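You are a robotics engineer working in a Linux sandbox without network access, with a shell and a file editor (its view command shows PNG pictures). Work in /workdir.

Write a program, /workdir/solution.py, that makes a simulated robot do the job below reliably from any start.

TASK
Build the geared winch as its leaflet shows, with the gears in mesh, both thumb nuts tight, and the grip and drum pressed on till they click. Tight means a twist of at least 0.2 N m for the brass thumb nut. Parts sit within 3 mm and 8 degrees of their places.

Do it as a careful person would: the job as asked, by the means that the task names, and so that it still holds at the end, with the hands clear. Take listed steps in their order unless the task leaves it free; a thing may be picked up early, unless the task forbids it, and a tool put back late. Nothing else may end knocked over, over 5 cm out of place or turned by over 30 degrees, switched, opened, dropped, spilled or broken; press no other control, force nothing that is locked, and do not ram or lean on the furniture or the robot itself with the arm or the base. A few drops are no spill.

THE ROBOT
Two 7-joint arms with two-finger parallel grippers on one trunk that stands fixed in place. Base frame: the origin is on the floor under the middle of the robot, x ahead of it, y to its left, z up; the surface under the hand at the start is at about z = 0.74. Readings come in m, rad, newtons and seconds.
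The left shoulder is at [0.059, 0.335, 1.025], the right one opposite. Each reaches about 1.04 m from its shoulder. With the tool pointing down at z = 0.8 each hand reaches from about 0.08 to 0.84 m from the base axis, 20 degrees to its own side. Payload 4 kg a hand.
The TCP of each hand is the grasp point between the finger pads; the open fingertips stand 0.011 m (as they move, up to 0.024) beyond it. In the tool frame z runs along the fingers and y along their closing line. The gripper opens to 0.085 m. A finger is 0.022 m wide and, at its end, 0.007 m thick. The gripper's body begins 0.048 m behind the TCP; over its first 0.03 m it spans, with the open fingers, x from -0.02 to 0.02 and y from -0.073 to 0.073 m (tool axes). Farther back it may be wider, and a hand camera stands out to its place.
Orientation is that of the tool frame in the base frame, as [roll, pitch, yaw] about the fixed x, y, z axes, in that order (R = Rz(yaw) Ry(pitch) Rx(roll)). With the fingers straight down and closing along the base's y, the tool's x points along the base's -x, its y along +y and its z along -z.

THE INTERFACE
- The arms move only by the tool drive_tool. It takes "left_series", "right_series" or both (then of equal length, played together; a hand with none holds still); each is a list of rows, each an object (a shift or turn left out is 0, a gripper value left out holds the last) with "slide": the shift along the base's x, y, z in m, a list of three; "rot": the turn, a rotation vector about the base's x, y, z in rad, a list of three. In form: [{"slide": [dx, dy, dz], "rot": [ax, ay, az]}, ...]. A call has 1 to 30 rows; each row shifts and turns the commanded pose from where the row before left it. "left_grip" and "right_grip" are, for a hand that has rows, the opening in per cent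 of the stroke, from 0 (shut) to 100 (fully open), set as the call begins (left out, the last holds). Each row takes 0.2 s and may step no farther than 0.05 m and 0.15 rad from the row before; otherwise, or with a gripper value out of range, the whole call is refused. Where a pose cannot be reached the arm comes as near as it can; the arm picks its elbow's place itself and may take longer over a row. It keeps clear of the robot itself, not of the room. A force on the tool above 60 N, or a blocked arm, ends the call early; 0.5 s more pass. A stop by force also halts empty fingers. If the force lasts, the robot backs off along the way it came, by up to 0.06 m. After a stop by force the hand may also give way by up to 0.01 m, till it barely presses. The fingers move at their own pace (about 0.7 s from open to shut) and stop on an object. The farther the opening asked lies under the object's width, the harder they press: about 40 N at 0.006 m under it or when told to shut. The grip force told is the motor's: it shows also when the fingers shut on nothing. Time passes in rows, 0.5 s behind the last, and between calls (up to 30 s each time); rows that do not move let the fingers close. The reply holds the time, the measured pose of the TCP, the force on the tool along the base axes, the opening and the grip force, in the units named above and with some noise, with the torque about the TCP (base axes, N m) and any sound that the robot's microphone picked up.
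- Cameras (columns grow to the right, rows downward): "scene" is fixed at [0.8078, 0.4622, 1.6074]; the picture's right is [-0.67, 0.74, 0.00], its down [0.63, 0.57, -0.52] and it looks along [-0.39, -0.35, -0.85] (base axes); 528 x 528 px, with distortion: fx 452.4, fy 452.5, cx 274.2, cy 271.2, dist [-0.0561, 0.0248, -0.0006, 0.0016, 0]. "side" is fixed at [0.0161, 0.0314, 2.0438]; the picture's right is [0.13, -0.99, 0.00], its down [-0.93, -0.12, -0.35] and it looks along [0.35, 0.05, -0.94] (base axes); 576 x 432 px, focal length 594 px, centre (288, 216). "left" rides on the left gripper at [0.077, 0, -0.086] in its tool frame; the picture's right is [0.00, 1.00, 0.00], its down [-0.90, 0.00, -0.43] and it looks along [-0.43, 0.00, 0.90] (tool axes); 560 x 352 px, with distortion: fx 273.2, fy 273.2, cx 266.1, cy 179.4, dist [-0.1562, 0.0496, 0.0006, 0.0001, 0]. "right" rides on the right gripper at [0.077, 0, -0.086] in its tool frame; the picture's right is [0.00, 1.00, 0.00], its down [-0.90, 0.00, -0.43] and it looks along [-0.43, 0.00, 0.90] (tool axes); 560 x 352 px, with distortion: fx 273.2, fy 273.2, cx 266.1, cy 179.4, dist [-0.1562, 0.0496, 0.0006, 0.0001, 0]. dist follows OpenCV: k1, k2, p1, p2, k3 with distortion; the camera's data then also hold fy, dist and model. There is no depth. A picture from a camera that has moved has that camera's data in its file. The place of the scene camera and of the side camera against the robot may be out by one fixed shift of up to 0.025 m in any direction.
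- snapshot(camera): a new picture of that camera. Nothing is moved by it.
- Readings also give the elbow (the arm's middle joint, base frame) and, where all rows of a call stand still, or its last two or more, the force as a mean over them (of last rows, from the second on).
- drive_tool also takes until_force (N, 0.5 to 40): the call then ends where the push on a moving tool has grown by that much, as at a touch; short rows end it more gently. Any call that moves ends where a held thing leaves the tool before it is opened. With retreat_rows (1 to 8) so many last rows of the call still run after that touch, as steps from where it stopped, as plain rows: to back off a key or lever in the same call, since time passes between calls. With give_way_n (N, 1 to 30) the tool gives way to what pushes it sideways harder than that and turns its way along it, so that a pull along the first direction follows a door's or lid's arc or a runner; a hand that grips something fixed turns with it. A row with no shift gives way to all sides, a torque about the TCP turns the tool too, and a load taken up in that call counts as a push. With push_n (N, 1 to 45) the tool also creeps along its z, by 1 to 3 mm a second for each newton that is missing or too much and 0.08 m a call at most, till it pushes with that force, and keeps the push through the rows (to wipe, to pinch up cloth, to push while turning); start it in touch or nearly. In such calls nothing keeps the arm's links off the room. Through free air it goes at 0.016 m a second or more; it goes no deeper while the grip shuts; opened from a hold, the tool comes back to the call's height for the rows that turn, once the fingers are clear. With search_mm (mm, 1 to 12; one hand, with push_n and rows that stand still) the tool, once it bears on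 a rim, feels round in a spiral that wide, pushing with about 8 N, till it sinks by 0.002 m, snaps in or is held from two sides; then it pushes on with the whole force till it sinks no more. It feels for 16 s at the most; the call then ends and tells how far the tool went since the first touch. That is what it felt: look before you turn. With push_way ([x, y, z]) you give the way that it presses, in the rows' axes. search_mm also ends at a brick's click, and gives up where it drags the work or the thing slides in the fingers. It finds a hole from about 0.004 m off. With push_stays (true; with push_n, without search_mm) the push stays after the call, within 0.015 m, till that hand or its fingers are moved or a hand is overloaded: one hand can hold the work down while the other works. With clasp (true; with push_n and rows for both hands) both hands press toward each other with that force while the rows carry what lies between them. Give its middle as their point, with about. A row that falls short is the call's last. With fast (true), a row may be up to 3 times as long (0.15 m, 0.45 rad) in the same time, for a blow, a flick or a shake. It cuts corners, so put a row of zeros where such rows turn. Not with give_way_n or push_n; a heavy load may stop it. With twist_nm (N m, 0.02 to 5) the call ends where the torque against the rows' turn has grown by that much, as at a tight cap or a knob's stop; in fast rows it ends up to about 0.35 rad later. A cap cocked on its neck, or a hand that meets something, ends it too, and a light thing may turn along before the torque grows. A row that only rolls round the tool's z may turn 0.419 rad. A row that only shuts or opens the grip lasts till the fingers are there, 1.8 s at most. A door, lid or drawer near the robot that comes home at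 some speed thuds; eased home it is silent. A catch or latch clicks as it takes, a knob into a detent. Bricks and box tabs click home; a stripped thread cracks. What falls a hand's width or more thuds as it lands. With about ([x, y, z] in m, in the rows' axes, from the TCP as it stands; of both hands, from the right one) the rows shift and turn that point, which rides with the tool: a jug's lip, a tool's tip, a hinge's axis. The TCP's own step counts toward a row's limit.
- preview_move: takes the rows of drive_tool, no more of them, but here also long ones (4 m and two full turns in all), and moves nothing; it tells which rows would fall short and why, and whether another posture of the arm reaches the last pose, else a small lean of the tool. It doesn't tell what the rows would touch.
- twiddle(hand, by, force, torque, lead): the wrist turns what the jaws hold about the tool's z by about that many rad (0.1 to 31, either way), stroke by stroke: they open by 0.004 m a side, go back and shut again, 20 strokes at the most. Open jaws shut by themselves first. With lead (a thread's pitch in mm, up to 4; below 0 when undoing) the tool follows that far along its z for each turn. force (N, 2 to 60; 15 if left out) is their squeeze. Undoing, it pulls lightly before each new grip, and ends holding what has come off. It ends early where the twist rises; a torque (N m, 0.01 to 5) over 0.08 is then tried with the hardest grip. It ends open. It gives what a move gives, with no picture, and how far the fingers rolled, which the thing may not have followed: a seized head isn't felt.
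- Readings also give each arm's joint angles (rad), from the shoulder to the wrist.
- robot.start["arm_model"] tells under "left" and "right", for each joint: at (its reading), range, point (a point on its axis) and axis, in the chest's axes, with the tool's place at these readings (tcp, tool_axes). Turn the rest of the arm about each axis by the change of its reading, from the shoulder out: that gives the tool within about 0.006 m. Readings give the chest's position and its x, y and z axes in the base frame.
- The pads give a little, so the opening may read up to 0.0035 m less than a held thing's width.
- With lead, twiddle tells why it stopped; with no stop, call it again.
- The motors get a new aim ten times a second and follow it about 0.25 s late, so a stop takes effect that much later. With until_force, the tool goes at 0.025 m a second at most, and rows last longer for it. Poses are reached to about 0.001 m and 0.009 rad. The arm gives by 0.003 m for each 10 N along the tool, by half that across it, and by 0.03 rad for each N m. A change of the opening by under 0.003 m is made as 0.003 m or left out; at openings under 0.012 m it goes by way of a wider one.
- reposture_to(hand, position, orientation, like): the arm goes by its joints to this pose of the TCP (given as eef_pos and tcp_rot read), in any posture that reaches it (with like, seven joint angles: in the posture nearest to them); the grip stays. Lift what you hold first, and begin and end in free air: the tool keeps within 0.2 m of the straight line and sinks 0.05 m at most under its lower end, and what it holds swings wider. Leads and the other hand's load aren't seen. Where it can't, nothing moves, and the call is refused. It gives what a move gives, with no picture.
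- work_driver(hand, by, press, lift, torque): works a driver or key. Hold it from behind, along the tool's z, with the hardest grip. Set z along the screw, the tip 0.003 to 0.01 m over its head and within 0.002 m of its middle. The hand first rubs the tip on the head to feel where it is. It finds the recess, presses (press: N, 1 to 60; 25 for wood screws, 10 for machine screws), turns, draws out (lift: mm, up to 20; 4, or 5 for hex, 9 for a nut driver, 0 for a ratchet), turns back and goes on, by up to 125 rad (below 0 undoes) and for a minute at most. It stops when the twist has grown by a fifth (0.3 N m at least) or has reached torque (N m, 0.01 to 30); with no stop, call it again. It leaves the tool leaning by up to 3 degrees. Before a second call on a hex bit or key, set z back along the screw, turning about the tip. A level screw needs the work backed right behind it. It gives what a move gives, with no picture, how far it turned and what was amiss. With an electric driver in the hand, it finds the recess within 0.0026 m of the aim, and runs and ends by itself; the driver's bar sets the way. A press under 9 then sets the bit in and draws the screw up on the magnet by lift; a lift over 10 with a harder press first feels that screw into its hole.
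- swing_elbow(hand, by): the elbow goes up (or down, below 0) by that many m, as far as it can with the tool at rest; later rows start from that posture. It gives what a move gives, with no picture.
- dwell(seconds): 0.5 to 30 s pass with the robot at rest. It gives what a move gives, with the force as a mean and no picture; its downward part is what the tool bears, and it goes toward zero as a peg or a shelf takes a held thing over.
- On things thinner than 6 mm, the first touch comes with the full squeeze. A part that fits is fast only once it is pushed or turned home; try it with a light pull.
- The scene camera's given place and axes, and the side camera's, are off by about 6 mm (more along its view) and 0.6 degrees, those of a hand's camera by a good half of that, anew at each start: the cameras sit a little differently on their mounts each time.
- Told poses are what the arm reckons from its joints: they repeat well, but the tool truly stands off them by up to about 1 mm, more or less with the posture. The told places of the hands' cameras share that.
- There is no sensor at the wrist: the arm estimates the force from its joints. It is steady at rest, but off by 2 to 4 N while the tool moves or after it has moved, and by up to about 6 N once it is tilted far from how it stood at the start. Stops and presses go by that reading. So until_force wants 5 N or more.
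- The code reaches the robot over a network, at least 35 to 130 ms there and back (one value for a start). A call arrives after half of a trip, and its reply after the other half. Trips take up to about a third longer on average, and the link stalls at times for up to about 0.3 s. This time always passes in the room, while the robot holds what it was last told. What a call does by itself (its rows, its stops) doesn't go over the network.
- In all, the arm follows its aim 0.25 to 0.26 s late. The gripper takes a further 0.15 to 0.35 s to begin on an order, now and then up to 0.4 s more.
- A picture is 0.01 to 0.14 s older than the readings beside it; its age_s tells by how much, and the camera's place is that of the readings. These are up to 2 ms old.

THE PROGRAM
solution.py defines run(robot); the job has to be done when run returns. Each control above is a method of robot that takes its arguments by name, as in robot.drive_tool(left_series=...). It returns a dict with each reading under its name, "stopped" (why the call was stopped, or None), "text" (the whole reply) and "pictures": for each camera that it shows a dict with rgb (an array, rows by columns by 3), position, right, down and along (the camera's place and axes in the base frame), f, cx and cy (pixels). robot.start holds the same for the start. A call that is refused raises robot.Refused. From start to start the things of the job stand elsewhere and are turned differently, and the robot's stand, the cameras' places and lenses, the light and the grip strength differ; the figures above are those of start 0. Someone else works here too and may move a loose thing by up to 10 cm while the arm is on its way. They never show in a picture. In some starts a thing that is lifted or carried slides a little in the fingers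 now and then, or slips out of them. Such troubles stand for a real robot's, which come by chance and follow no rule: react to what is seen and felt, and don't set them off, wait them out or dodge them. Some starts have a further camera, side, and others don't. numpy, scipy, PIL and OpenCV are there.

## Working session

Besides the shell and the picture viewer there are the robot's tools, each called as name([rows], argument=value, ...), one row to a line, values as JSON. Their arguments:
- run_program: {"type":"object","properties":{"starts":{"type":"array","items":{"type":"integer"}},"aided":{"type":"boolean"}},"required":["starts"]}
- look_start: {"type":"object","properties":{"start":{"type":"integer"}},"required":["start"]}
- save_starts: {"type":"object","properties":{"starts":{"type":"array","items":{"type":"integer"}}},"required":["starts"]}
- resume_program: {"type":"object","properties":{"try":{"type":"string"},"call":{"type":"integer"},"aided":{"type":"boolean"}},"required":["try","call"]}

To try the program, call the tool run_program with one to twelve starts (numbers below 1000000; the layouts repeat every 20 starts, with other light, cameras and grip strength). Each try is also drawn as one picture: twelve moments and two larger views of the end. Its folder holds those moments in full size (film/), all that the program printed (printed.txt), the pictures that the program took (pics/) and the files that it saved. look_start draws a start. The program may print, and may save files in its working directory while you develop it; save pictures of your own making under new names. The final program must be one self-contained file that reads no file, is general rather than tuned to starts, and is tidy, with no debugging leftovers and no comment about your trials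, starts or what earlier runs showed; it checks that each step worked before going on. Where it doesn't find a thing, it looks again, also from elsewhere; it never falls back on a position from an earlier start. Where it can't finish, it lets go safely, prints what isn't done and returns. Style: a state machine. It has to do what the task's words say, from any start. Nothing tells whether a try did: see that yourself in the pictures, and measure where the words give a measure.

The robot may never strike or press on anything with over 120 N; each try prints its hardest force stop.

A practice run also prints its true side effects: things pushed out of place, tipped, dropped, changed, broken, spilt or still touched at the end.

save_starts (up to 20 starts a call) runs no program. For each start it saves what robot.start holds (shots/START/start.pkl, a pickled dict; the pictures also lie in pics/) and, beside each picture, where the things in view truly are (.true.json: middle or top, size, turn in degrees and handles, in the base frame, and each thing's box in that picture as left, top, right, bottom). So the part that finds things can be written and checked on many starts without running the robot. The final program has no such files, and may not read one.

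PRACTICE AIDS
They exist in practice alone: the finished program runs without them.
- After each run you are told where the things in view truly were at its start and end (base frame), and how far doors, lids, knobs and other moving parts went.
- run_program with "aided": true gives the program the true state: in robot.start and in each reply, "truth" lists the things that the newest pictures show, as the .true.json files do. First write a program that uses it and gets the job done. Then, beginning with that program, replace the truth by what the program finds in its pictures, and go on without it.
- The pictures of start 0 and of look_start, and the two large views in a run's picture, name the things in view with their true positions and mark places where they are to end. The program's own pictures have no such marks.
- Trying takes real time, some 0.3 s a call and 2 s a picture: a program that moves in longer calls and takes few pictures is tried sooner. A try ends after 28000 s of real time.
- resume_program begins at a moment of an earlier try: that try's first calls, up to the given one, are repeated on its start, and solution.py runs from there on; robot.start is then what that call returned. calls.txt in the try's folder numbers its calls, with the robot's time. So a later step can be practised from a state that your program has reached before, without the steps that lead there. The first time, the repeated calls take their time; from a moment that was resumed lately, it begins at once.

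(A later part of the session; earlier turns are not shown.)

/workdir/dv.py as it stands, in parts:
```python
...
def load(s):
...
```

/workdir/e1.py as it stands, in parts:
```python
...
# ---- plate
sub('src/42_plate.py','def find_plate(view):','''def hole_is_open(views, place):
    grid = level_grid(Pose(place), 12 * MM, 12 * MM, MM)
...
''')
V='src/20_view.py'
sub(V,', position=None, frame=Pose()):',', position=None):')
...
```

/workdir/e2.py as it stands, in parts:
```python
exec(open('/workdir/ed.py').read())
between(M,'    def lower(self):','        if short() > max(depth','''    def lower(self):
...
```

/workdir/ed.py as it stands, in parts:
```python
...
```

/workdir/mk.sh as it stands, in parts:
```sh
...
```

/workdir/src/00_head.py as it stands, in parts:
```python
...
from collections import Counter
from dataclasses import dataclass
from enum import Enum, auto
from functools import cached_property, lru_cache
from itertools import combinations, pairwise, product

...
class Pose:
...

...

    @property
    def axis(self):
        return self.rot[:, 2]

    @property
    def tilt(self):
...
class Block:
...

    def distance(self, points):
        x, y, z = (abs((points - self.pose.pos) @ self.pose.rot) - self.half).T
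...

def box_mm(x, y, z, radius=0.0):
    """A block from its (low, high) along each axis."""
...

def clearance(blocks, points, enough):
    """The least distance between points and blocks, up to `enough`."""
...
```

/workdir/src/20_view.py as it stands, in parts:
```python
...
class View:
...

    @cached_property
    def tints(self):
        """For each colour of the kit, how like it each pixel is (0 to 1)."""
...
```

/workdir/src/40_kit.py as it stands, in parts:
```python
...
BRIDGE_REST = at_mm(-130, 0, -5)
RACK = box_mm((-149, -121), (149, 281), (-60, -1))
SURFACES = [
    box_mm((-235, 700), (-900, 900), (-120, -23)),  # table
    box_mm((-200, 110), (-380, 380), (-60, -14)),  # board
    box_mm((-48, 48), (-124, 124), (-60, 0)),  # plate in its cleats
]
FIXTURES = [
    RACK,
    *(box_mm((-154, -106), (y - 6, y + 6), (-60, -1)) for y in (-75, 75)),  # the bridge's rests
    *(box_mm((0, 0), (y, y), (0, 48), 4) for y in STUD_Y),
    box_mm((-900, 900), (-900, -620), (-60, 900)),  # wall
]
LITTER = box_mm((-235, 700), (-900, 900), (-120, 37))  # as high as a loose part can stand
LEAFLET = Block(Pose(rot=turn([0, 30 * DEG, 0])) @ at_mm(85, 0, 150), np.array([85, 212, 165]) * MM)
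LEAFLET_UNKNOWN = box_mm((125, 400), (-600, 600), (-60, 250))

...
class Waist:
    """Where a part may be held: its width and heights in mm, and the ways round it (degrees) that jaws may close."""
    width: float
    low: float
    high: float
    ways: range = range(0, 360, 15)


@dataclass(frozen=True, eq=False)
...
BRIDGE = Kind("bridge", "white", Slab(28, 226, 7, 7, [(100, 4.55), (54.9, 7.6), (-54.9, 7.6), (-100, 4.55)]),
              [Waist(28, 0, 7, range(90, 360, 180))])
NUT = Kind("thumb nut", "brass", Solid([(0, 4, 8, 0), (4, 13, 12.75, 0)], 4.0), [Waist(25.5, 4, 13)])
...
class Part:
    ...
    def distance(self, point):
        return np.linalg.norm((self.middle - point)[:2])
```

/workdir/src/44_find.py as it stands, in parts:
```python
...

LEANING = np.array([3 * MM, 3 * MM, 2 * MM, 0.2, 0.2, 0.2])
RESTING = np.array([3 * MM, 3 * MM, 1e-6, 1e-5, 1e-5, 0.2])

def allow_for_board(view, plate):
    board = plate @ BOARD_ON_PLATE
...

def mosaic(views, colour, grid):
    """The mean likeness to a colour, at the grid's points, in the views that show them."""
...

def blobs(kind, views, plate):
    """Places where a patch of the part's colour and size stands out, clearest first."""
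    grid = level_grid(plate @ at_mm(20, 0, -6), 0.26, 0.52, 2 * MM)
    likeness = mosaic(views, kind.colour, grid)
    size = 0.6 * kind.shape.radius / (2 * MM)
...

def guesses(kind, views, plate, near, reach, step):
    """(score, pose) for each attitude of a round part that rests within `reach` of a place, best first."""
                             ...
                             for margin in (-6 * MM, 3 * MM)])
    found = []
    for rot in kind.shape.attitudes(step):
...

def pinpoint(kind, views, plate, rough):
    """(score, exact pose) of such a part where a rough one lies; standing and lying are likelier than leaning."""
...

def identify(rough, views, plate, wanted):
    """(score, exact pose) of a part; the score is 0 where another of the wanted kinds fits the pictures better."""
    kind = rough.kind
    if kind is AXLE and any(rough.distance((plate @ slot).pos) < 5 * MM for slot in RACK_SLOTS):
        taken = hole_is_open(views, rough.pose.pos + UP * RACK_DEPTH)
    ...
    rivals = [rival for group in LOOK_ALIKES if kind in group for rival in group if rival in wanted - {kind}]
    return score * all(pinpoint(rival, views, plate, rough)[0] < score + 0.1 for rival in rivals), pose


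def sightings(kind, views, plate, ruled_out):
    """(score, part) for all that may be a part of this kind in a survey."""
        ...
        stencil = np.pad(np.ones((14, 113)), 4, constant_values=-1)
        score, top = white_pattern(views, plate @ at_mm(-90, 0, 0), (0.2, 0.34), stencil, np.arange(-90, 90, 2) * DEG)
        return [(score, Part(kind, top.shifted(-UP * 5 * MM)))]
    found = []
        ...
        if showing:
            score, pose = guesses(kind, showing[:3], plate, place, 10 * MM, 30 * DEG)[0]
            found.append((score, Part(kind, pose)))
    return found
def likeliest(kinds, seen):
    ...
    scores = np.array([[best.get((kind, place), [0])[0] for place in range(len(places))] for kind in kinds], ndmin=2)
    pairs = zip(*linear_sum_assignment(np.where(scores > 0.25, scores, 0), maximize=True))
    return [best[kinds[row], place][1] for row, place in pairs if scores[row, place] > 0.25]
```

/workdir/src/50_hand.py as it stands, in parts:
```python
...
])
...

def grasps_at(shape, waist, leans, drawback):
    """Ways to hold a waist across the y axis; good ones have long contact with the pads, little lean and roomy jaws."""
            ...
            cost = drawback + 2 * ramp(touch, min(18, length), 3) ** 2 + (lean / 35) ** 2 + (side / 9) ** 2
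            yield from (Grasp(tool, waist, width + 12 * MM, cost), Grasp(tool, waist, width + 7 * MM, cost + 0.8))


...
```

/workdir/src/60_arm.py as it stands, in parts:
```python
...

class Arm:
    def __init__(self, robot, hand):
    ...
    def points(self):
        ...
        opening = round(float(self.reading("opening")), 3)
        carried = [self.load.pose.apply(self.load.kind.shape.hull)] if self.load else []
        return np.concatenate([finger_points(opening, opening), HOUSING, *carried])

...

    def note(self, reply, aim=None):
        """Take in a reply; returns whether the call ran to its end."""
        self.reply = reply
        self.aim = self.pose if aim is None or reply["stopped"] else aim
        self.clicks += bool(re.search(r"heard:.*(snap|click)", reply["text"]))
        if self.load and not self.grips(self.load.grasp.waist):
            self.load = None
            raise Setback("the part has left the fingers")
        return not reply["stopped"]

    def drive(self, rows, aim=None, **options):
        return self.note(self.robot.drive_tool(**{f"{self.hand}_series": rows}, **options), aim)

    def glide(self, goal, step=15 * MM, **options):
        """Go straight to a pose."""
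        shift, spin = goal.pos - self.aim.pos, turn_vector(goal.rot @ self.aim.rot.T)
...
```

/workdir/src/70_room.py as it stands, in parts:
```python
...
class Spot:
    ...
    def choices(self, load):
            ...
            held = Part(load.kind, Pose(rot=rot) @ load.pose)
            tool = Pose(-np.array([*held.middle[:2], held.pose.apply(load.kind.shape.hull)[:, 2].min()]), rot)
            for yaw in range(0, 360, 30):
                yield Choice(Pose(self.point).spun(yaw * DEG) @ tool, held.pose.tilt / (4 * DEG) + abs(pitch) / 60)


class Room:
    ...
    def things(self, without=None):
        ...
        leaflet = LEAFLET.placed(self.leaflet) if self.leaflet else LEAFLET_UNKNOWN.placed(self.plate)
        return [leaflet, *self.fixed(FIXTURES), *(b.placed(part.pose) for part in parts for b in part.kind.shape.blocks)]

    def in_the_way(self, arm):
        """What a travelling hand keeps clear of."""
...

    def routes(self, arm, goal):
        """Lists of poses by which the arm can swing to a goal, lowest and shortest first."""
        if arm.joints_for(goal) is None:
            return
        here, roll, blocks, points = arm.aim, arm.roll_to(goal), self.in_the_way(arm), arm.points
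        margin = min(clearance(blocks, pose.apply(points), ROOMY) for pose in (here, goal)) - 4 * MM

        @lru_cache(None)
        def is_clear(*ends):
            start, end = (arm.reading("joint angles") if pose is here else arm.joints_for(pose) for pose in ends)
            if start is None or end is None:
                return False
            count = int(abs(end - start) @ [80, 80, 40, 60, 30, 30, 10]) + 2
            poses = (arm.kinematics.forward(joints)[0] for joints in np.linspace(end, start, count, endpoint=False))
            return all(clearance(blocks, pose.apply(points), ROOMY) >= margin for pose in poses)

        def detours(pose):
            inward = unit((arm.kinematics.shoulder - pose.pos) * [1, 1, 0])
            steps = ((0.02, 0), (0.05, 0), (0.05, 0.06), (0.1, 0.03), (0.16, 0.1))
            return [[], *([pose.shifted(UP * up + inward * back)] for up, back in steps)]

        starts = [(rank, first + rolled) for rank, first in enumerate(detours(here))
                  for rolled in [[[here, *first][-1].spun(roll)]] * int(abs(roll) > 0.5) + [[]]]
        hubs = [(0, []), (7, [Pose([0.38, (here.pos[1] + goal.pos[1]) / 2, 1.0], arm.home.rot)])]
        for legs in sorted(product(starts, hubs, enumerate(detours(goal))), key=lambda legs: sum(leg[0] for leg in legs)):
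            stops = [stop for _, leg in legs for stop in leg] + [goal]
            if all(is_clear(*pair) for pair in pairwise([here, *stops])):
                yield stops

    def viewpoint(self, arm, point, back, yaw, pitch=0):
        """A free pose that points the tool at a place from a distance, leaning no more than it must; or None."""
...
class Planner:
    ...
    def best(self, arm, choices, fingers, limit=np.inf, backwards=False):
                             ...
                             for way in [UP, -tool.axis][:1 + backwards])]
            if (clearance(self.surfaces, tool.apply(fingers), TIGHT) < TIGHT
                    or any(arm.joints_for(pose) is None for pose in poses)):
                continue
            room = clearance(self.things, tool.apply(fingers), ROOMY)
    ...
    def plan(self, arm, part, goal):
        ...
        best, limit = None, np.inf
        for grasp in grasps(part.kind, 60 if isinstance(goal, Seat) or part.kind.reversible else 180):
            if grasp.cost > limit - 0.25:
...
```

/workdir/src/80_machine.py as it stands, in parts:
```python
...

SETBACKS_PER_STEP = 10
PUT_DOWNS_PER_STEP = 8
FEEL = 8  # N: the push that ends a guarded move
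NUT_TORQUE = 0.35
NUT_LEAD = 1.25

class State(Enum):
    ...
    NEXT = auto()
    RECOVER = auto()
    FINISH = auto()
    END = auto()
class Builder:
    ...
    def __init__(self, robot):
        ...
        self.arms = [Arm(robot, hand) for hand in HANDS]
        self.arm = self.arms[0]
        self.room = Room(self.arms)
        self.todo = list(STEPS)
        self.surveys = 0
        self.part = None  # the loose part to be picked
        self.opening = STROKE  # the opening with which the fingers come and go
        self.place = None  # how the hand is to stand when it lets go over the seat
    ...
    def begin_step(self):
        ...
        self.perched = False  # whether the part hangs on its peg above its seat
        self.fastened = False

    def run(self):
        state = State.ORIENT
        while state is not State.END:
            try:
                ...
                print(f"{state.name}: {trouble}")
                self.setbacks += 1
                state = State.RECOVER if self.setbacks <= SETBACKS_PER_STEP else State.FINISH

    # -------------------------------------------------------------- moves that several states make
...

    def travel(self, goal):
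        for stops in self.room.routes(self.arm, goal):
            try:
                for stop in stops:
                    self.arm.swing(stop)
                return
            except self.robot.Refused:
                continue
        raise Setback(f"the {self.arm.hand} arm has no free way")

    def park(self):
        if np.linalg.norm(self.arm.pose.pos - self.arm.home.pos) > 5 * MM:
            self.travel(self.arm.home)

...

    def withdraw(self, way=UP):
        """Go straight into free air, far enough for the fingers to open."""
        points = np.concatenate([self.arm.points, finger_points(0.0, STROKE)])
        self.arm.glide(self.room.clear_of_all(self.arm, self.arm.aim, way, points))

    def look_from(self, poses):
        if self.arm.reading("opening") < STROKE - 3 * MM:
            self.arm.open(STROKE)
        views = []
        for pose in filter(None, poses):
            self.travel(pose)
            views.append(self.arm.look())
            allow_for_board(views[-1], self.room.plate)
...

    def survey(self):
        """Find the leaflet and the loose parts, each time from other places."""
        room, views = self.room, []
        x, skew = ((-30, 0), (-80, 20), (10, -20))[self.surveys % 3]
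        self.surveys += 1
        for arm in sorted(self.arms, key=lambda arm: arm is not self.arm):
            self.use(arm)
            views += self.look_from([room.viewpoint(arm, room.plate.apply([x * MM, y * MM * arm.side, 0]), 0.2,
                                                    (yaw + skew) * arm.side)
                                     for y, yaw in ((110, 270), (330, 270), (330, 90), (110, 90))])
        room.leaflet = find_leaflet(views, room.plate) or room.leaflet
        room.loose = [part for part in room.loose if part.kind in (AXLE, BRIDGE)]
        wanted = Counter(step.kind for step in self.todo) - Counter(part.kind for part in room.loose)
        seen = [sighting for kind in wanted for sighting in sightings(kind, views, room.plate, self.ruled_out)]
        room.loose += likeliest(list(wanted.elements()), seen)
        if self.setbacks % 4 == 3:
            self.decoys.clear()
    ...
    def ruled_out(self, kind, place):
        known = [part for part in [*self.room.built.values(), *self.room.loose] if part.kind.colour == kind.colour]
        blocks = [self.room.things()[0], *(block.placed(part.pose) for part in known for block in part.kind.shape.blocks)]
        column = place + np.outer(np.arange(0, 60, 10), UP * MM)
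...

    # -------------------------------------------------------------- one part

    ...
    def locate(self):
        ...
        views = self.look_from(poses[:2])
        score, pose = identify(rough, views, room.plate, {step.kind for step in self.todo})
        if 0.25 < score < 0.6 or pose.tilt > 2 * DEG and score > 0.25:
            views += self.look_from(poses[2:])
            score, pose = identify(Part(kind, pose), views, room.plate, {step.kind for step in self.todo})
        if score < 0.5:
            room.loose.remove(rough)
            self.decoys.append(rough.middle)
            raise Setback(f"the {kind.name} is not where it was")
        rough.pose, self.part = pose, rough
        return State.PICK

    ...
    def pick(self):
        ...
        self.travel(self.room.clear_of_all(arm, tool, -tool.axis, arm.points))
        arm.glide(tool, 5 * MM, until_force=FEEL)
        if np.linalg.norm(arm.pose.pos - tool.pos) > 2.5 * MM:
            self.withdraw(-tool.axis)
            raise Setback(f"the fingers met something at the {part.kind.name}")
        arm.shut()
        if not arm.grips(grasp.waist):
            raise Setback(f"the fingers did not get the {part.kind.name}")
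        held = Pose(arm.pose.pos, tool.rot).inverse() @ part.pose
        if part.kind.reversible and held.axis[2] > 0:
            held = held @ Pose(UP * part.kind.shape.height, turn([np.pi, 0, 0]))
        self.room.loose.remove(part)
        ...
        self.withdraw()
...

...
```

View /workdir/v/a.png

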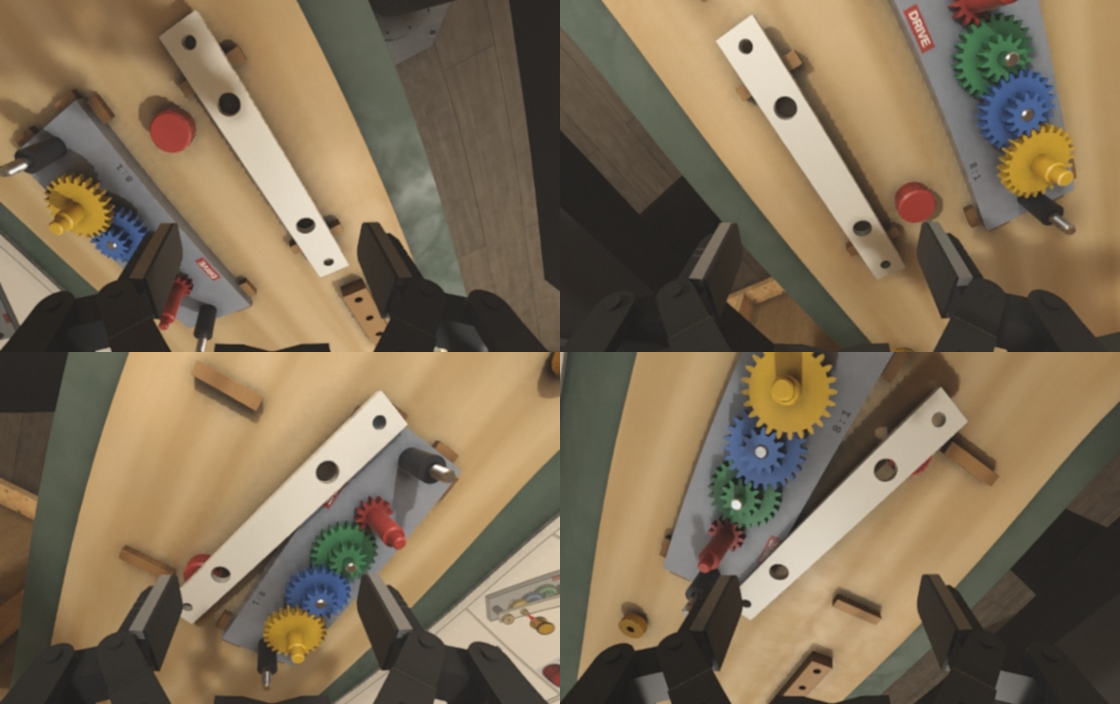

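```bash
cd /workdir && rm -rf src_bak2 && cp -r src src_bak2 && cat > e3.py <<'EOF'
exec(open('/workdir/ed.py').read())
G,V,P='src/00_head.py','src/20_view.py','src/42_plate.py'
between(G,'    def distance(self, points):','def box_mm','''    def gaps(self, points):
        """How far the points lie outside the block: sideways, and along its z."""
        x, y, z = np.moveaxis(abs((points - self.pose.pos) @ self.pose.rot) - self.half, -1, 0)
        return np.hypot(np.maximum(x, 0), np.maximum(y, 0)) + np.minimum(np.maximum(x, y), 0) - self.radius, z

    def distance(self, points):
        side, z = self.gaps(points)
        return np.hypot(np.maximum(side, 0), np.maximum(z, 0)) + np.minimum(np.maximum(side, z), 0)


''')
sub(G,'''def clearance(blocks''','''def relief(blocks, points, margin):
    """The height of the highest upright block under each point, with the blocks grown sideways by a margin."""
    return np.max([block.high[2] * (block.gaps(points)[0] < margin) for block in blocks], axis=0)


def clearance(blocks''')
# ---- view
sub(V,'''    @cached_property
    def edges(self):''','''    def compare(self, before, ground_points):
        """Steel mirrors what lies round it, so take for steel what an earlier picture from this place lacks."""
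        pixels = [view.project(ground_points) for view in (before, self)]
        shown = self.inside(pixels[1])
        warp = cv2.findHomography(pixels[0][shown], pixels[1][shown])[0]
        then = cv2.warpPerspective(before.smooth, warp, self.size.tolist(), borderMode=cv2.BORDER_REPLICATE)
        low, high = (spread(then, np.ones((3, 3))) for spread in (cv2.erode, cv2.dilate))
        change = abs(self.smooth - np.clip(self.smooth, low, high)) / (then + 40)
        self.tints["steel"] = ramp(change.max(-1), 0.05, 0.15)

    @cached_property
    def edges(self):''')
# ---- kit
between(K,'RACK = box_mm','LITTER =','''SURFACES = [
    box_mm((-235, 700), (-900, 900), (-120, -23)),  # table
    box_mm((-200, 110), (-380, 380), (-60, -14)),  # board
    box_mm((-41, 41), (-117, 117), (-60, 0)),  # plate
]
FIXTURES = [
    box_mm((-149, -121), (149, 281), (-60, -1)),  # the axles' rack
    *(box_mm((-154, -106), (y - 6, y + 6), (-60, -5)) for y in (-75, 75)),  # the bridge's rests
    *(box_mm((-48, 48), (y - 11, y + 11), (-60, -4)) for y in (-100, 100)),  # the plate's cleats
    box_mm((-36, 36), (-124, 124), (-60, -4)),
    *(box_mm((0, 0), (y, y), (0, 48), 4) for y in STUD_Y),
]
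WALL = box_mm((-900, 900), (-900, -620), (-60, 900))
''')
sub(K,'''the ways round it (degrees) that jaws may close."""''','''the ways round it (degrees) that jaws may close.

    aside: how far from the part's axis (mm) the hand stands, along the jaws' faces.
    """''')
sub(K,'''    ways: range = range(0, 360, 15)
''','''    ways: range = range(0, 360, 15)
    aside: float = 0.0
''')
sub(K,"[Waist(28, 0, 7, range(90, 360, 180))])","[Waist(28, 0, 7, range(90, 360, 180), aside) for aside in (0, 30, 55, 95)])")
sub(K,'''        return np.linalg.norm((self.middle - point)[:2])''','''        return np.linalg.norm((self.middle - point)[:2])

    @property
    def hull(self):
        return self.pose.apply(self.kind.shape.hull)

    @property
    def blocks(self):
        return [block.placed(self.pose) for block in self.kind.shape.blocks]''')
# ---- find
between(F,'def allow_for_board','def mosaic','''def board_grid(plate):
    """Points on the bare board."""
    grid = level_grid(plate @ BOARD_ON_PLATE, 145 * MM, 370 * MM, 5 * MM).reshape(-1, 3)
    return grid[(abs(plate.inverse().apply(grid)[:, :2]) > [50 * MM, 130 * MM]).any(1)]


def allow_for_board(view, plate):
    view.balance(board_grid(plate))
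    corners = (plate @ BOARD_ON_PLATE).apply(BOARD.lumps[0][:4])
    view.discount(np.concatenate([line(a, b, 700)[0] for a, b in zip(corners, np.roll(corners, 1, 0))]))


''')
between(F,'def blobs','    likeness = mosaic(views, kind.colour','''def blobs(kind, views, room):
    """Places where a patch of the part's colour and size stands out, clearest first."""
    grid = level_grid(room.plate @ at_mm(20, 0, 0), 0.25, 0.6, 2 * MM)
    grid[..., 2] = relief(room.supports(kind), grid, 0) + 7 * MM
''')
between(F,'def guesses','    found = []','''def guesses(kind, views, room, near, reach, step):
    """(score, pose) for each attitude of a round part that rests within `reach` of a place, best first."""
    spread = level_grid(Pose(), reach, reach, 0.8 * MM).reshape(-1, 3)
    levels = product((room.fixed(SURFACES), room.supports(kind)), (-6 * MM, 3 * MM))
    shifts = np.unique(np.concatenate([spread + np.outer(relief(blocks, near + spread, margin) - BOARD_Z, UP)
                                       for blocks, margin in levels]), axis=0)
''')
between(F,'def pinpoint','def identify','''def overlap(part, supports):
    """How much less likely (0 to 1) a part is for reaching into what it rests on."""
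    return ramp(-clearance(supports, part.hull, 0), 2 * MM, 12 * MM)


def pinpoint(kind, views, room, rough):
    """(score, exact pose) of such a part where a rough one lies; on level ground it hardly leans."""
    supports = room.supports(kind)
    if kind is BRIDGE:
        levels = np.unique(relief(supports, rough.hull, 3 * MM))
        starts = [Pose([*rough.pose.pos[:2], z], turn(UP * rough.pose.heading)) for z in levels]
        trials = [(fit(kind.shape, views, pose, slack, (8, 6, 4, 3))[0], slack)
                  for pose in starts for slack in (RESTING, LEANING)]
    else:
        ranked = [pose for _, pose in guesses(kind, views, room, rough.middle, 14 * MM, 15 * DEG)]
        trials = [(pose, LEANING) for pose in ranked[:6]]
        for tilt in (0, np.pi / 2, np.pi):
            trials += [(pose, RESTING) for pose in ranked if abs(pose.tilt - tilt) < 0.01][:1]
    fitted, odds, lengths = [], [], []
    for start, slack in trials:
        score, pose = refine(kind, views, start, slack)
        part = Part(kind, pose)
        level = np.ptp([relief(supports, part.hull, margin) for margin in (0, 2 * MM)]) < MM
        fitted.append((score - overlap(part, supports), pose))
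        odds.append((0.2 if level else 0.08) * (slack is RESTING) - 0.15 * (pose.tilt > 2))
        lengths.append(sum(len(edges_in(view, kind.shape, pose)[0]) for view in views) + 1)
    weights = np.sqrt(np.array(lengths) / max(lengths))
    return fitted[np.argmax(np.array([score - 0.4 for score, _ in fitted]) * weights + odds)]


''')
s=open('/workdir/'+F).read()
for a,b in [('def identify(rough, views, plate, wanted)','def identify(rough, views, room, wanted)'),('rough.distance((plate @ slot)','rough.distance((room.plate @ slot)'),
 ('pinpoint(kind, views, plate, rough)','pinpoint(kind, views, room, rough)'),('pinpoint(rival, views, plate, rough)','pinpoint(rival, views, room, rough)'),
 ('def sightings(kind, views, plate,','def sightings(kind, views, room,'),('blobs(kind, views, plate)','blobs(kind, views, room)'),('showing[:3], plate,','showing[:3], room,'),
 ('''        score, top = white_pattern(views, plate @ at_mm(-90, 0, 0), (0.2, 0.34), stencil, np.arange(-90, 90, 2) * DEG)
''','''        frame = room.plate @ at_mm(-60, 0, 0)
        score, top = white_pattern(views, frame, (0.26, 0.4), stencil, np.arange(-90, 90, 2) * DEG)
'''),
 ('found.append((score, Part(kind, pose)))','found.append((score - overlap(Part(kind, pose), room.supports(kind)), Part(kind, pose)))')]:
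    assert a in s,a; s=s.replace(a,b)
open('/workdir/'+F,'w').write(s)
# ---- hand
sub(H,'''            yield from (Grasp(tool, waist, width + 12 * MM, cost), Grasp(tool, waist, width + 7 * MM, cost + 0.8))
''','''            yield from with_openings(tool.shifted([waist.aside * MM, 0, 0]), waist, cost)


def grasps_by_ends(shape):
    """Ways to hold a lying round part between its end faces; they serve to move it into the open."""
    waist = Waist(shape.height / MM, 0, shape.height / MM)
    rot = turn([np.pi / 2, 0, 0])
    for side, beyond in product((0, -4.5, 4.5, -9, 9), (6, 2, -1)):
        tip = np.array([side * MM, 0, 0]) + rot[:, 2] * beyond * MM + UP * shape.height / 2
        yield from with_openings(Pose(tip - rot[:, 2] * fingertip(shape.height), rot), waist, 7 + abs(side) / 9 - beyond / 6)
''')
sub(H,'def grasps_at(','''def with_openings(tool, waist, cost):
    return [Grasp(tool, waist, (waist.width + play) * MM, cost + drawback) for play, drawback in ((12, 0), (7, 0.8))]


def grasps_at(''')
between(H,'@lru_cache\ndef grasps(',None,'''@lru_cache
def grasps(kind, for_seat):
    """All ways to hold a part for its seat, or else for putting it by; best first."""
    leans = range(-60, 61, 10) if for_seat or kind.reversible or kind is BRIDGE else range(-180, 180, 10)
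    found = [grasp for rank, waist in enumerate(kind.waists) for grasp in grasps_at(kind.shape, waist, leans, 3 * rank)]
    if not for_seat and kind is not BRIDGE:
        found += grasps_by_ends(kind.shape)
    return sorted(found, key=lambda grasp: grasp.cost)
''')
# ---- arm
sub(A,'''class Arm:''','''class Loss(Setback):
    """The hand no longer has its part; `part` is where it last held it."""

    def __init__(self, why, part):
        super().__init__(why)
        self.part = part


class Arm:''')
sub(A,"carried = [self.load.pose.apply(self.load.kind.shape.hull)] if self.load else []\n        return np.concatenate([finger_points(opening, opening), HOUSING, *carried])",
 "return np.concatenate([finger_points(opening, opening), HOUSING, *([self.load.hull] if self.load else [])])")
between(A,'    def note(','    def drive(','''    def note(self, reply, aim=None):
        """Take in a reply; returns whether the call ran to its end."""
        self.reply = reply
        reached = aim is not None and not reply["stopped"] and np.linalg.norm(aim.pos - self.pose.pos) < 3.5 * MM
        self.aim = aim if reached else self.pose
        self.clicks += bool(re.search(r"heard:.*(snap|click)", reply["text"]))
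        if self.load and not self.grips(self.load.grasp.waist):
            self.lose("has left the fingers")
        return not reply["stopped"]

    def lose(self, how):
        part, self.load = Part(self.load.kind, self.pose @ self.load.pose), None
        raise Loss(f"the {part.kind.name} {how}", part)

''')
# ---- room
sub(R,'''            tool = Pose(-np.array([*held.middle[:2], held.pose.apply(load.kind.shape.hull)[:, 2].min()]), rot)
            for yaw in range(0, 360, 30):
                yield Choice(Pose(self.point).spun(yaw * DEG) @ tool, held.pose.tilt / (4 * DEG) + abs(pitch) / 60)
''','''            tool = Pose(-np.array([*held.middle[:2], held.hull[:, 2].min()]), rot)
            cost = held.pose.tilt / (4 * DEG) + abs(pitch) / 60
            for yaw, drop in product(range(0, 360, 30), (0, 8 * MM)):
                yield Choice(Pose(self.point + UP * drop).spun(yaw * DEG) @ tool, cost + drop / (4 * MM), drop)
''')
sub(R,'''        return [leaflet, *self.fixed(FIXTURES), *(b.placed(part.pose) for part in parts for b in part.kind.shape.blocks)]
''','''        return [leaflet, *self.fixed([WALL, *FIXTURES]), *(block for part in parts for block in part.blocks)]

    def supports(self, kind):
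        """What a part of this kind may have come to rest on."""
        parts = [*self.built.values(), *(part for part in self.loose if part.kind is BRIDGE is not kind)]
        return [*self.fixed(SURFACES + FIXTURES), *(block for part in parts for block in part.blocks)]
''')
between(R,'    def routes(','        here, roll','''    def route(self, arm, goal, lowest):
        """Poses by which the arm can swing to a goal, or None; short and low, but by no detour below the `lowest`."""
''')
between(R,'        def detours(pose):','    def viewpoint(','''        def detours(pose):
            inward = unit((arm.kinematics.shoulder - pose.pos) * [1, 1, 0])
            steps = ((0.02, 0), (0.05, 0), (0.05, 0.06), (0.1, 0.03), (0.16, 0.1))
            return enumerate([[], *([pose.shifted(UP * up + inward * back)] for up, back in steps)])

        starts = [(rank, first + rolled) for rank, first in detours(here)
                  for rolled in [[[here, *first][-1].spun(roll)]] * int(abs(roll) > 0.5) + [[]]]
        hubs = [(0, []), (7 - 2 * lowest, [Pose([0.38, (here.pos[1] + goal.pos[1]) / 2, 1.0], arm.home.rot)])]
        ends = [(rank + 20 * (rank < lowest), last) for rank, last in detours(goal)]
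        ranked = sorted(product(starts, hubs, ends), key=lambda legs: sum(leg[0] for leg in legs))
        routes = ([stop for _, leg in legs for stop in leg] + [goal] for legs in ranked)
        return next((stops for stops in routes if all(is_clear(*pair) for pair in pairwise([here, *stops]))), None)

''')
sub(R,'''            if (clearance(self.surfaces, tool.apply(fingers), TIGHT) < TIGHT
                    or any(arm.joints_for(pose) is None for pose in poses)):
''','''            if clearance(self.surfaces, tool.apply(fingers), TIGHT) < TIGHT or not arm.can_glide(poses):
''')
sub(A,'''    def note(self''','''    def can_glide(self, poses):
        """Whether the arm reaches all these poses without turning its wrist over."""
        joints = list(takewhile(lambda found: found is not None, map(self.joints_for, poses)))
        return len(joints) == len(poses) and np.ptp(joints, axis=0).max() < 1.5

    def note(self''')
sub(G,'from itertools import combinations, pairwise, product','from itertools import combinations, pairwise, product, takewhile')
sub(R,"grasps(part.kind, 60 if isinstance(goal, Seat) or part.kind.reversible else 180)","grasps(part.kind, isinstance(goal, Seat))")
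# ---- machine
sub(M,'SETBACKS_PER_STEP = 10','SETBACKS_PER_STEP = 16')
sub(M,'''FEEL = 8  # N: the push that ends a guarded move
''','''FEEL = 8  # N: the push that ends a guarded move
TUG = 18  # N: the pull that ends a lift
''')
sub(M,'''    RECOVER = auto()
''','''    RETRIEVE = auto()
    RECOVER = auto()
''')
sub(M,'''        self.surveys = 0
        self.part = None  # the loose part to be picked
''','''        self.surveys = 0  # how many were made since a part was last picked
        self.first_sight = {}  # for each arm, the poses and views of the first survey
        self.part = None  # the loose part to be picked
        self.trouble = None
''')
sub(M,'''        self.fastened = False

    def run''','''        self.fastened = False
        for arm in self.arms:
            arm.clicks = 0

    def run''')
sub(M,'''                self.setbacks += 1
                state = State.RECOVER if self.setbacks <= SETBACKS_PER_STEP else State.FINISH
''','''                self.trouble = trouble
                self.setbacks += 1
                if self.setbacks > SETBACKS_PER_STEP:
                    state = State.FINISH
                else:
                    state = State.RETRIEVE if isinstance(trouble, Loss) else State.RECOVER
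''')
between(M,'    def travel(','    def park(','''    def travel(self, goal):
        """Swing to a pose; where there is no way, or the arm refuses it, rise and try a higher one."""
        arm = self.arm
        for lowest in (0, 4, 5):
            with suppress(self.robot.Refused):
                if stops := self.room.route(arm, goal, lowest):
                    for stop in stops:
                        arm.swing(stop)
                    return
            arm.glide(arm.aim.shifted(UP * np.clip(arm.home.pos[2] - arm.aim.pos[2], 0, 0.08)))
        raise Setback(f"the {arm.hand} arm has no free way")

''')
sub(G,'from dataclasses','from contextlib import suppress\nfrom dataclasses')
between(M,'    def withdraw(','    def look_from','''    def withdraw(self, way=UP):
        """Go straight into free air, far enough for the fingers to open; a part that is stuck is given up."""
        arm = self.arm
        goal = self.room.clear_of_all(arm, arm.aim, way, np.concatenate([arm.points, finger_points(0.0, STROKE)]))
        if not arm.load:
            arm.glide(goal)
        elif not arm.glide(goal, 5 * MM, until_force=TUG):
            arm.lose("is stuck")
        if np.linalg.norm(arm.pose.pos - goal.pos) > 3.5 * MM:
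            arm.glide(goal)

''')
between(M,'    def survey(','        room.leaflet =','''    def survey(self):
        """Find the leaflet and the loose parts: from where the bench was first seen, and by turns from elsewhere."""
        room, views = self.room, []
        x, skew = ((-30, 0), (-80, 20), (-30, 0), (10, -20))[self.surveys % 4]
        self.surveys += 1
        for arm in sorted(self.arms, key=lambda arm: arm is not self.arm):
            self.use(arm)
            poses = [room.viewpoint(arm, room.plate.apply([x * MM, y * MM * arm.side, 0]), 0.2, (yaw + skew) * arm.side)
                     for y, yaw in ((110, 270), (330, 270), (330, 90), (110, 90))]
            poses, before = (poses, []) if skew else self.first_sight.get(arm, (poses, []))
            now = self.look_from(poses)
            self.first_sight.setdefault(arm, (poses, now))
            for view, earlier in zip(now, before):
                view.compare(earlier, board_grid(room.plate))
            views += now
''')
s=open('/workdir/'+M).read()
for a,b in [('sightings(kind, views, room.plate,','sightings(kind, views, room,'),('identify(rough, views, room.plate,','identify(rough, views, room,'),('identify(Part(kind, pose), views, room.plate,','identify(Part(kind, pose), views, room,'),
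 ("*(block.placed(part.pose) for part in known for block in part.kind.shape.blocks)]","*(block for part in known for block in part.blocks)]"),
 ("        arm.load = Load(part.kind, Pose(held.pos * [1, 0, 1], held.rot), grasp)\n","        arm.load = Load(part.kind, held.shifted(Part(part.kind, held).middle * [0, -1, 0]), grasp)\n        self.surveys = 0\n"),
 ("        arm, clicks = self.arm, self.arm.clicks\n","        arm = self.arm\n"),("            if arm.clicks > clicks:","            if self.clicked:"),
 ("    def travel(",'''    @property
    def clicked(self):
        return any(arm.clicks for arm in self.arms)

    def travel('''),
 ("        if short() > max(depth - 3 * MM, 1.5 * MM):","        if short() > max(depth - 3 * MM, 1.5 * MM) and not self.clicked:"),
 ]:
    assert a in s,a; s=s.replace(a,b)
open('/workdir/'+M,'w').write(s)
between(M,'        while 1.5 * MM < short()','            if short() > 1.5 * MM:','''        while 1.5 * MM < short() < depth + 12 * MM:
            if short() > depth - 3 * MM and not searched:
                arm.push_down(10, search_mm=4)
                target, searched = Pose([*(arm.pose @ load.pose).pos[:2], target.pos[2]], target.rot), True
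            elif twists:
                twist = twists.pop(0)
                arm.glide(tool(short() + 2 * MM))
            else:
                break
''')
sub(M,'''    def recover(self):''','''    def retrieve(self):
        """A part that was lost over its seat, or over the place it was taken from, is first looked for there."""
        lost, seat = self.trouble.part, self.seat()
        if lost.distance(seat.pose.pos) < 15 * MM:
            self.room.built[self.step] = Part(lost.kind, seat.pose)
            self.let_go, self.perched = seat.depth, lost.kind is AXLE  # a grip tells best whether an axle stands
        elif lost.distance(self.part.middle) < 15 * MM:
            self.room.loose.append(self.part)
        return State.RECOVER

    def recover(self):''')
EOF
python e3.py && sed -n '/def route/,/def viewpoint(/p' src/70_room.py && ./mk.sh && echo built
```

```text
    def route(self, arm, goal, lowest):
        """Poses by which the arm can swing to a goal, or None; short and low, but by no detour below the `lowest`."""
        here, roll, blocks, points = arm.aim, arm.roll_to(goal), self.in_the_way(arm), arm.points
        margin = min(clearance(blocks, pose.apply(points), ROOMY) for pose in (here, goal)) - 4 * MM

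        @lru_cache(None)
        def is_clear(*ends):
            start, end = (arm.reading("joint angles") if pose is here else arm.joints_for(pose) for pose in ends)
            if start is None or end is None:
                return False
            count = int(abs(end - start) @ [80, 80, 40, 60, 30, 30, 10]) + 2
            poses = (arm.kinematics.forward(joints)[0] for joints in np.linspace(end, start, count, endpoint=False))
            return all(clearance(blocks, pose.apply(points), ROOMY) >= margin for pose in poses)

        def detours(pose):
            inward = unit((arm.kinematics.shoulder - pose.pos) * [1, 1, 0])
            steps = ((0.02, 0), (0.05, 0), (0.05, 0.06), (0.1, 0.03), (0.16, 0.1))
            return enumerate([[], *([pose.shifted(UP * up + inward * back)] for up, back in steps)])

        starts = [(rank, first + rolled) for rank, first in detours(here)
                  for rolled in [[[here, *first][-1].spun(roll)]] * int(abs(roll) > 0.5) + [[]]]
        hubs = [(0, []), (7 - 2 * lowest, [Pose([0.38, (here.pos[1] + goal.pos[1]) / 2, 1.0], arm.home.rot)])]
        ends = [(rank + 20 * (rank < lowest), last) for rank, last in detours(goal)]
        ranked = sorted(product(starts, hubs, ends), key=lambda legs: sum(leg[0] for leg in legs))
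        routes = ([stop for _, leg in legs for stop in leg] + [goal] for legs in ranked)
        return next((stops for stops in routes if all(is_clear(*pair) for pair in pairwise([here, *stops]))), None)

    def viewpoint(self, arm, point, back, yaw, pitch=0):
built
```

```bash
cd /workdir && python - <<'EOF'
exec(open('/workdir/ed.py').read())
sub(R,'''        here, roll, blocks, points = arm.aim''','''        if arm.joints_for(goal) is None:
            return None
        here, roll, blocks, points = arm.aim''')
sub(R,"for rank, last in detours(goal)]","for rank, last in detours(goal) if arm.can_glide([goal, *last])]")
EOF
cat >> dv.py <<'EOF'
def fake_room(s):
    k=int(s['tag'].split()[1]); r=Room([]); r.plate=Pose(*s['plate'])
    for st in STEPS[:k]: r.built[st]=Part(st.kind,r.plate@at_mm(0,st.y,st.home))
    if k<12: r.loose=[Part(BRIDGE,r.plate@BRIDGE_REST)]
    return r,k
def groups(S,state):
    G=[]
    for s in S:
        if s['tag'].startswith(state):
            if G and G[-1][-1]['tag']==s['tag'] and s['n']-G[-1][-1]['n']<=(9 if state!='survey' else 12): G[-1].append(s)
            else: G.append([s])
    return G
NK={v:k for k,v in KN.items()}; NK[BRIDGE]='winch bridge'
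EOF
cat > t_reg.py <<'EOF'
# regression of identify on all LOCATE groups. usage: t_reg.py part nparts glob...
exec(open('/workdir/dv.py').read())
import os,time
runs=sorted(os.path.basename(p) for g in sys.argv[3:] for p in glob.glob('/workdir/runs/'+g))[int(sys.argv[1])::int(sys.argv[2])]
res={};rng=np.random.default_rng(0)
for run in runs:
    for g in groups(shots(run),'locate'):
        room,k=fake_room(g[0]); kind=STEPS[k].kind
        if kind is AXLE or len(g) not in(2,4) or not g[0]['truth']: continue
        V=[sview(s) for s in g]; aim=V[0].tool.apply(UP*0.09)
        T=[t for s in g for t in s['truth'] if t['name']==NK[kind]]
        if not T: continue
        t=min(T,key=lambda t:np.linalg.norm((t['centre']-aim)[:2])); c=np.array(t['centre'])
        if np.linalg.norm((c-aim)[:2])>0.025: continue
        rot=turn(UP*(t['turn']+90)*DEG) if kind is BRIDGE else np.eye(3)
        rough=Part(kind,Pose(c+[*rng.normal(0,.002,2),0]-UP*kind.shape.height/2,rot))
        for vs in [V[:2],V][:len(V)//2]:
            sc,p=pinpoint(kind,vs,room,rough); e=(Part(kind,p).middle-c)*1e3; tl=p.tilt/DEG
            dt=min(abs(tl-t['tilt']),abs(180-tl-t['tilt']) if kind.reversible or kind is BRIDGE else 99)
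            res.setdefault(kind.name,[]).append(sc)
            if abs(e).max()>2.2 or dt>4 or sc<.55: print(run,g[0]['n'],kind.name[:12],len(vs),'%.2f'%sc,e.round(1),'%.0f/%d'%(tl,t['tilt']),flush=True)
print({k[:8]:(len(v),round(float(min(v)),2)) for k,v in res.items()})
EOF
python -c "
exec(open('/workdir/dv.py').read()); print(shots('013_start44')[30]['truth'][0])"
(OMP_NUM_THREADS=1 python t_reg.py 0 2 '013_*' '012_*' > v/r0.txt 2>&1 &  OMP_NUM_THREADS=1 python t_reg.py 1 2 '013_*' '012_*' > v/r1.txt 2>&1; wait); cat v/r0.txt v/r1.txt
```

```text
{'name': 'steel axle', 'centre': [0.51, 0.331, 0.768], 'size': [0.008, 0.008, 0.038], 'yaw': -90.0, 'tilt': 0, 'foot_top_z': [0.749, 0.787]}
Traceback (most recent call last):
  File "/workdir/t_reg.py", line 15, in <module>
    rot=turn(UP*(t['turn']+90)*DEG) if kind is BRIDGE else np.eye(3)
                 ~^^^^^^^^
KeyError: 'turn'
Traceback (most recent call last):
  File "/workdir/t_reg.py", line 15, in <module>
    rot=turn(UP*(t['turn']+90)*DEG) if kind is BRIDGE else np.eye(3)
                 ~^^^^^^^^
KeyError: 'turn'
```

```bash
cd /workdir && sed -i "s/t\['turn'\]/t['yaw']/" t_reg.py && (OMP_NUM_THREADS=1 python t_reg.py 0 2 '013_*' '012_*' > v/r0.txt 2>&1 &  OMP_NUM_THREADS=1 python t_reg.py 1 2 '013_*' '012_*' > v/r1.txt 2>&1; wait); cat v/r0.txt v/r1.txt
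```

```text
013_start44 426 pillar 2 0.48 [-0.4 -1.2 -0.3] 90/90
013_start44 426 pillar 4 0.42 [-0.5 -1.3 -0.3] 90/90
013_start49 391 blue double  2 0.87 [-0.6  0.5 -8.5] 180/0
013_start49 391 blue double  4 0.90 [-0.7  0.4 -8.5] 180/0
013_start49 534 blue double  2 0.36 [ 3.7 -1.2  4.5] 0/24
013_start49 534 blue double  4 0.40 [ 1.5 -0.2  4.5] 0/24
013_start49 709 blue double  2 0.41 [ 1.2 -0.3  4.5] 0/24
013_start49 709 blue double  4 0.38 [ 2.2 -1.1  4.5] 0/24
{'short sp': (6, 1.0), 'tall spa': (5, 0.85), 'red pini': (6, 0.64), 'green do': (6, 0.92), 'blue dou': (14, 0.36), 'yellow o': (6, 0.9), 'pillar': (11, 0.42), 'bridge': (5, 1.16), 'thumb nu': (11, 0.91), 'red grip': (3, 0.61)}
{'short sp': (5, 0.96), 'tall spa': (3, 0.9), 'red pini': (3, 0.68), 'green do': (6, 1.05), 'blue dou': (6, 0.99), 'yellow o': (6, 0.83), 'pillar': (7, 0.62), 'bridge': (3, 1.29), 'thumb nu': (4, 0.97), 'red grip': (2, 0.83)}
```

```bash
cd /workdir && grep -A8 "LOCATE 1[01] pillar" runs/013_start44/log.txt | grep -E "pinp|LOC" | cut -c1-130; ls runs/012_start4; cat > t_n.py <<'EOF'
exec(open('/workdir/dv.py').read())
S=[s for s in shots('013_start44') if 425<s['n']<442]; V=[sview(s) for s in S]; room,k=fake_room(S[0])
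c=V[0].tool.apply(UP*.09); sc,p=pinpoint(PILLAR,V,room,Part(PILLAR,Pose(c-UP*.0145)))
print(sc,Part(PILLAR,p).middle,room.plate.pos,clearance(room.supports(PILLAR),Part(PILLAR,p).hull,0),refine(PILLAR,V,p,RESTING)[0])
mont([overlay(v,[(PILLAR.shape,p)],Part(PILLAR,p).middle,50,3) for v in V],4)
EOF
python t_n.py
```

```text
391 LOCATE 10 pillar t699 real653
    pinpoint 0.6s pillar 0.83 [753.6 160.  763.5] tilt 0 hd 0.0 err [-0.4 -1.   0.5] tilt 0
423 LOCATE 11 pillar t766 real746
    pinpoint 0.6s pillar 0.49 [773.4  52.8 748.7] tilt 90 hd -1.5 err [-0.6 -1.2 -0.3] tilt 90
    pinpoint 1.4s pillar 0.42 [773.4  52.7 748.7] tilt 90 hd -0.6 err [-0.6 -1.3 -0.3] tilt 90
!! 438 LOCATE: the pillar is not where it was
468 LOCATE 11 pillar t844 real821
    pinpoint 0.7s pillar 0.60 [773.7  54.9 748.7] tilt 90 hd -0.1 err [-0.3  0.9 -0.3] tilt 90
    pinpoint 1.4s pillar 0.62 [773.8  54.9 748.7] tilt 90 hd -0.3 err [-0.2  0.9 -0.3] tilt 90
calls.txt
film
film.png
log.txt
pics
printed.txt
shots0.pkl
solution.py
0.4328690532479412 [0.773 0.053 0.749] [0.645 0.064 0.763] 0 0.4325747556614277
```

View /workdir/v/a.png

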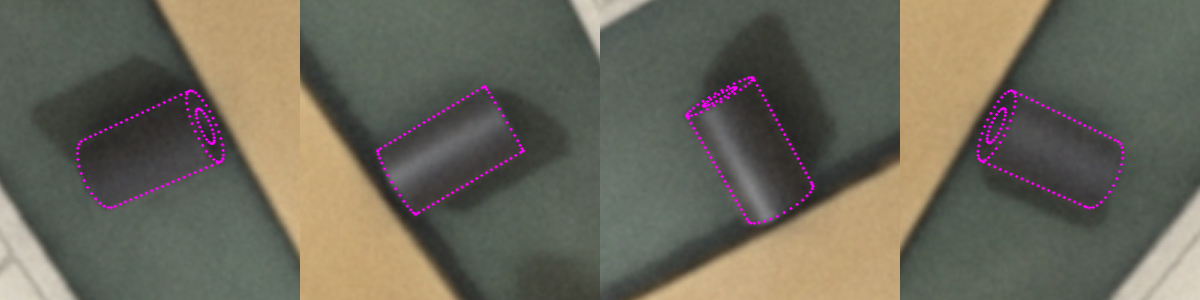

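```bash
cd /workdir && python - <<'EOF'
exec(open('/workdir/ed.py').read())
sub(F,"    if kind is AXLE and any(rough.distance((room.plate @ slot).pos) < 5 * MM for slot in RACK_SLOTS):","    if room.is_racked(rough):")
sub(R,'''    def in_the_way(''','''    def is_racked(self, part):
        return part.kind is AXLE and any(np.linalg.norm(part.pose.pos - (self.plate @ slot).pos) < 4 * MM for slot in RACK_SLOTS)

    def forget(self, part):
        self.loose = [other for other in self.loose if other is not part]
        self.built = {step: other for step, other in self.built.items() if other is not part}

    def in_the_way(''')
between(M,'        seen = [sighting for kind','    # -------------------------------------------------------------- one part','''        seen = [(self.discounted(score, part), part) for kind in wanted for score, part in sightings(kind, views, room)]
        room.loose += likeliest(list(wanted.elements()), seen)
        return State.LOCATE

    def discounted(self, score, part):
        """A sighting ranks the lower, the more often the step's part was sought there in vain."""
        failures = sum(part.kind is self.step.kind and part.distance(decoy) < 15 * MM for decoy in self.decoys)
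        return FAINT + (score - FAINT) / 4**failures

''')
between(F,'def sightings(','    if kind is BRIDGE:\n        stencil','''def sightings(kind, views, room):
    """(score, part) for all that may be a part of this kind in a survey, away from known things of its colour."""
''')
sub(F,'''    found = []
    for place in [place for place in blobs(kind, views, room) if not ruled_out(kind, place)][:10]:
''','''    known = [part for part in [*room.built.values(), *room.loose] if part.kind.colour == kind.colour]
    blocks = [room.things()[0], *(block for part in known for block in part.blocks)]
    column, found = np.outer(np.arange(-10, 50, 10), UP * MM), []
    for place in [place for place in blobs(kind, views, room) if clearance(blocks, place + column, 1) > 4 * MM][:12]:
''')
s=open('/workdir/'+F).read()
s=s.replace("scores > 0.25","scores > FAINT").replace("scores[row, place] > 0.25","scores[row, place] > FAINT").replace("LEANING = np","FAINT = 0.25  # a score up to this tells of no part\nFAIR = 0.35  # a score from this on is acted upon\nCLEAR = 0.6  # a score from this on needs no second look\nLEANING = np")
open('/workdir/'+F,'w').write(s)
sub(M,"        if 0.25 < score < 0.6 or pose.tilt > 2 * DEG and score > 0.25:","        if score > FAINT and (score < CLEAR or pose.tilt > 2 * DEG):")
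sub(M,'''        if score < 0.5:
            room.loose.remove(rough)
''','''        if score < FAIR:
            room.forget(rough)
''')
between(M,'''        arm.glide(tool, 5 * MM, until_force=FEEL)
        if np.linalg.norm(arm.pose.pos - tool.pos) > 2.5''','        held = Pose(','''        arm.glide(tool, 5 * MM, until_force=FEEL)
        arrived = np.linalg.norm(arm.pose.pos - tool.pos) < 2.5 * MM
        if arrived:
            arm.shut()
        if not (arrived and arm.grips(grasp.waist)):
            arm.open(self.opening)
            self.withdraw(-tool.axis)
            self.decoys.append(part.middle)
            if part in self.room.loose and not self.room.is_racked(part):
                self.room.forget(part)
            raise Setback(f"the fingers did not get the {part.kind.name}")
''')
sub(M,"        self.room.loose.remove(part)\n        arm.load","        self.room.forget(part)\n        arm.load")
sub(M,'''        if score < 0.25:
            del room.built[step]''','''        if score < FAIR:
            room.forget(part)''')
sub(M,"            self.fastened, self.perched = False, not step.fastening\n","            self.part, self.fastened, self.perched = part, False, not step.fastening\n")
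between(M,'''        if lost.distance(seat.pose.pos) < 15 * MM:''','        elif lost.distance(self.part','''        if lost.distance(seat.pose.pos) < 15 * MM:
            self.part, self.let_go = Part(lost.kind, seat.pose), seat.depth
            if lost.kind is AXLE:  # only a grip tells whether it stands in its hole or lies across it
                self.room.loose.append(self.part)
                self.perched = True
            else:
                self.room.built[self.step] = self.part
''')
sub(M,'''            self.part = self.room.built.pop(self.step)
            self.room.loose.append(self.part)
            return State.PICK''','''            return State.PICK''')
EOF
./mk.sh; cat > t_neg.py <<'EOF'
exec(open('/workdir/dv.py').read())
res={}
for run in ('013_start40','013_start50','013_start51','013_start52','013_start44','013_start59'):
    for g in groups(shots(run),'inspect'):
        room,k=fake_room(g[0])
        if not 3<=k<16: continue
        V=[sview(s) for s in g[:2]]; st=STEPS[k+1]; seat=Pose(*g[0]['aplate'])@at_mm(0,st.y,st.rest)
        if all(v.inside(v.project(seat.pos),15) for v in V): res.setdefault(k+1,[]).append(round(float(find_on_peg(st,V,seat,(st.entry-st.rest+2)*MM)[0]),2))
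for k in sorted(res): print(k,STEPS[k].kind.name,sorted(res[k]))
EOF
python t_neg.py
```

```text
4 short spacer [0.07, 0.08, 0.08, 0.09, 0.1, 0.1]
5 tall spacer [0.02, 0.02, 0.04, 0.05, 0.07, 0.08]
6 red pinion [0.07, 0.1, 0.1, 0.11, 0.12, 0.13]
7 green double gear [0.1, 0.1, 0.12, 0.12, 0.13, 0.14]
8 blue double gear [0.13, 0.13, 0.15, 0.16, 0.17, 0.18]
9 yellow output gear [0.06, 0.07, 0.08, 0.1, 0.11, 0.12]
10 pillar [0.03, 0.04, 0.07, 0.08, 0.17, 0.18]
11 pillar [0.07, 0.07]
12 bridge [0.2, 0.23, 0.27, 0.27, 0.29, 0.32]
13 thumb nut [0.09, 0.15, 0.15, 0.17, 0.22]
15 red grip [0.09, 0.1, 0.1, 0.11, 0.12, 0.12, 0.17, 0.17, 0.19, 0.2, 0.2]
16 drum [0.13, 0.14, 0.14, 0.14, 0.14, 0.14, 0.14, 0.14, 0.14, 0.14, 0.14, 0.15, 0.15, 0.15, 0.15, 0.15, 0.15, 0.16, 0.21]
```

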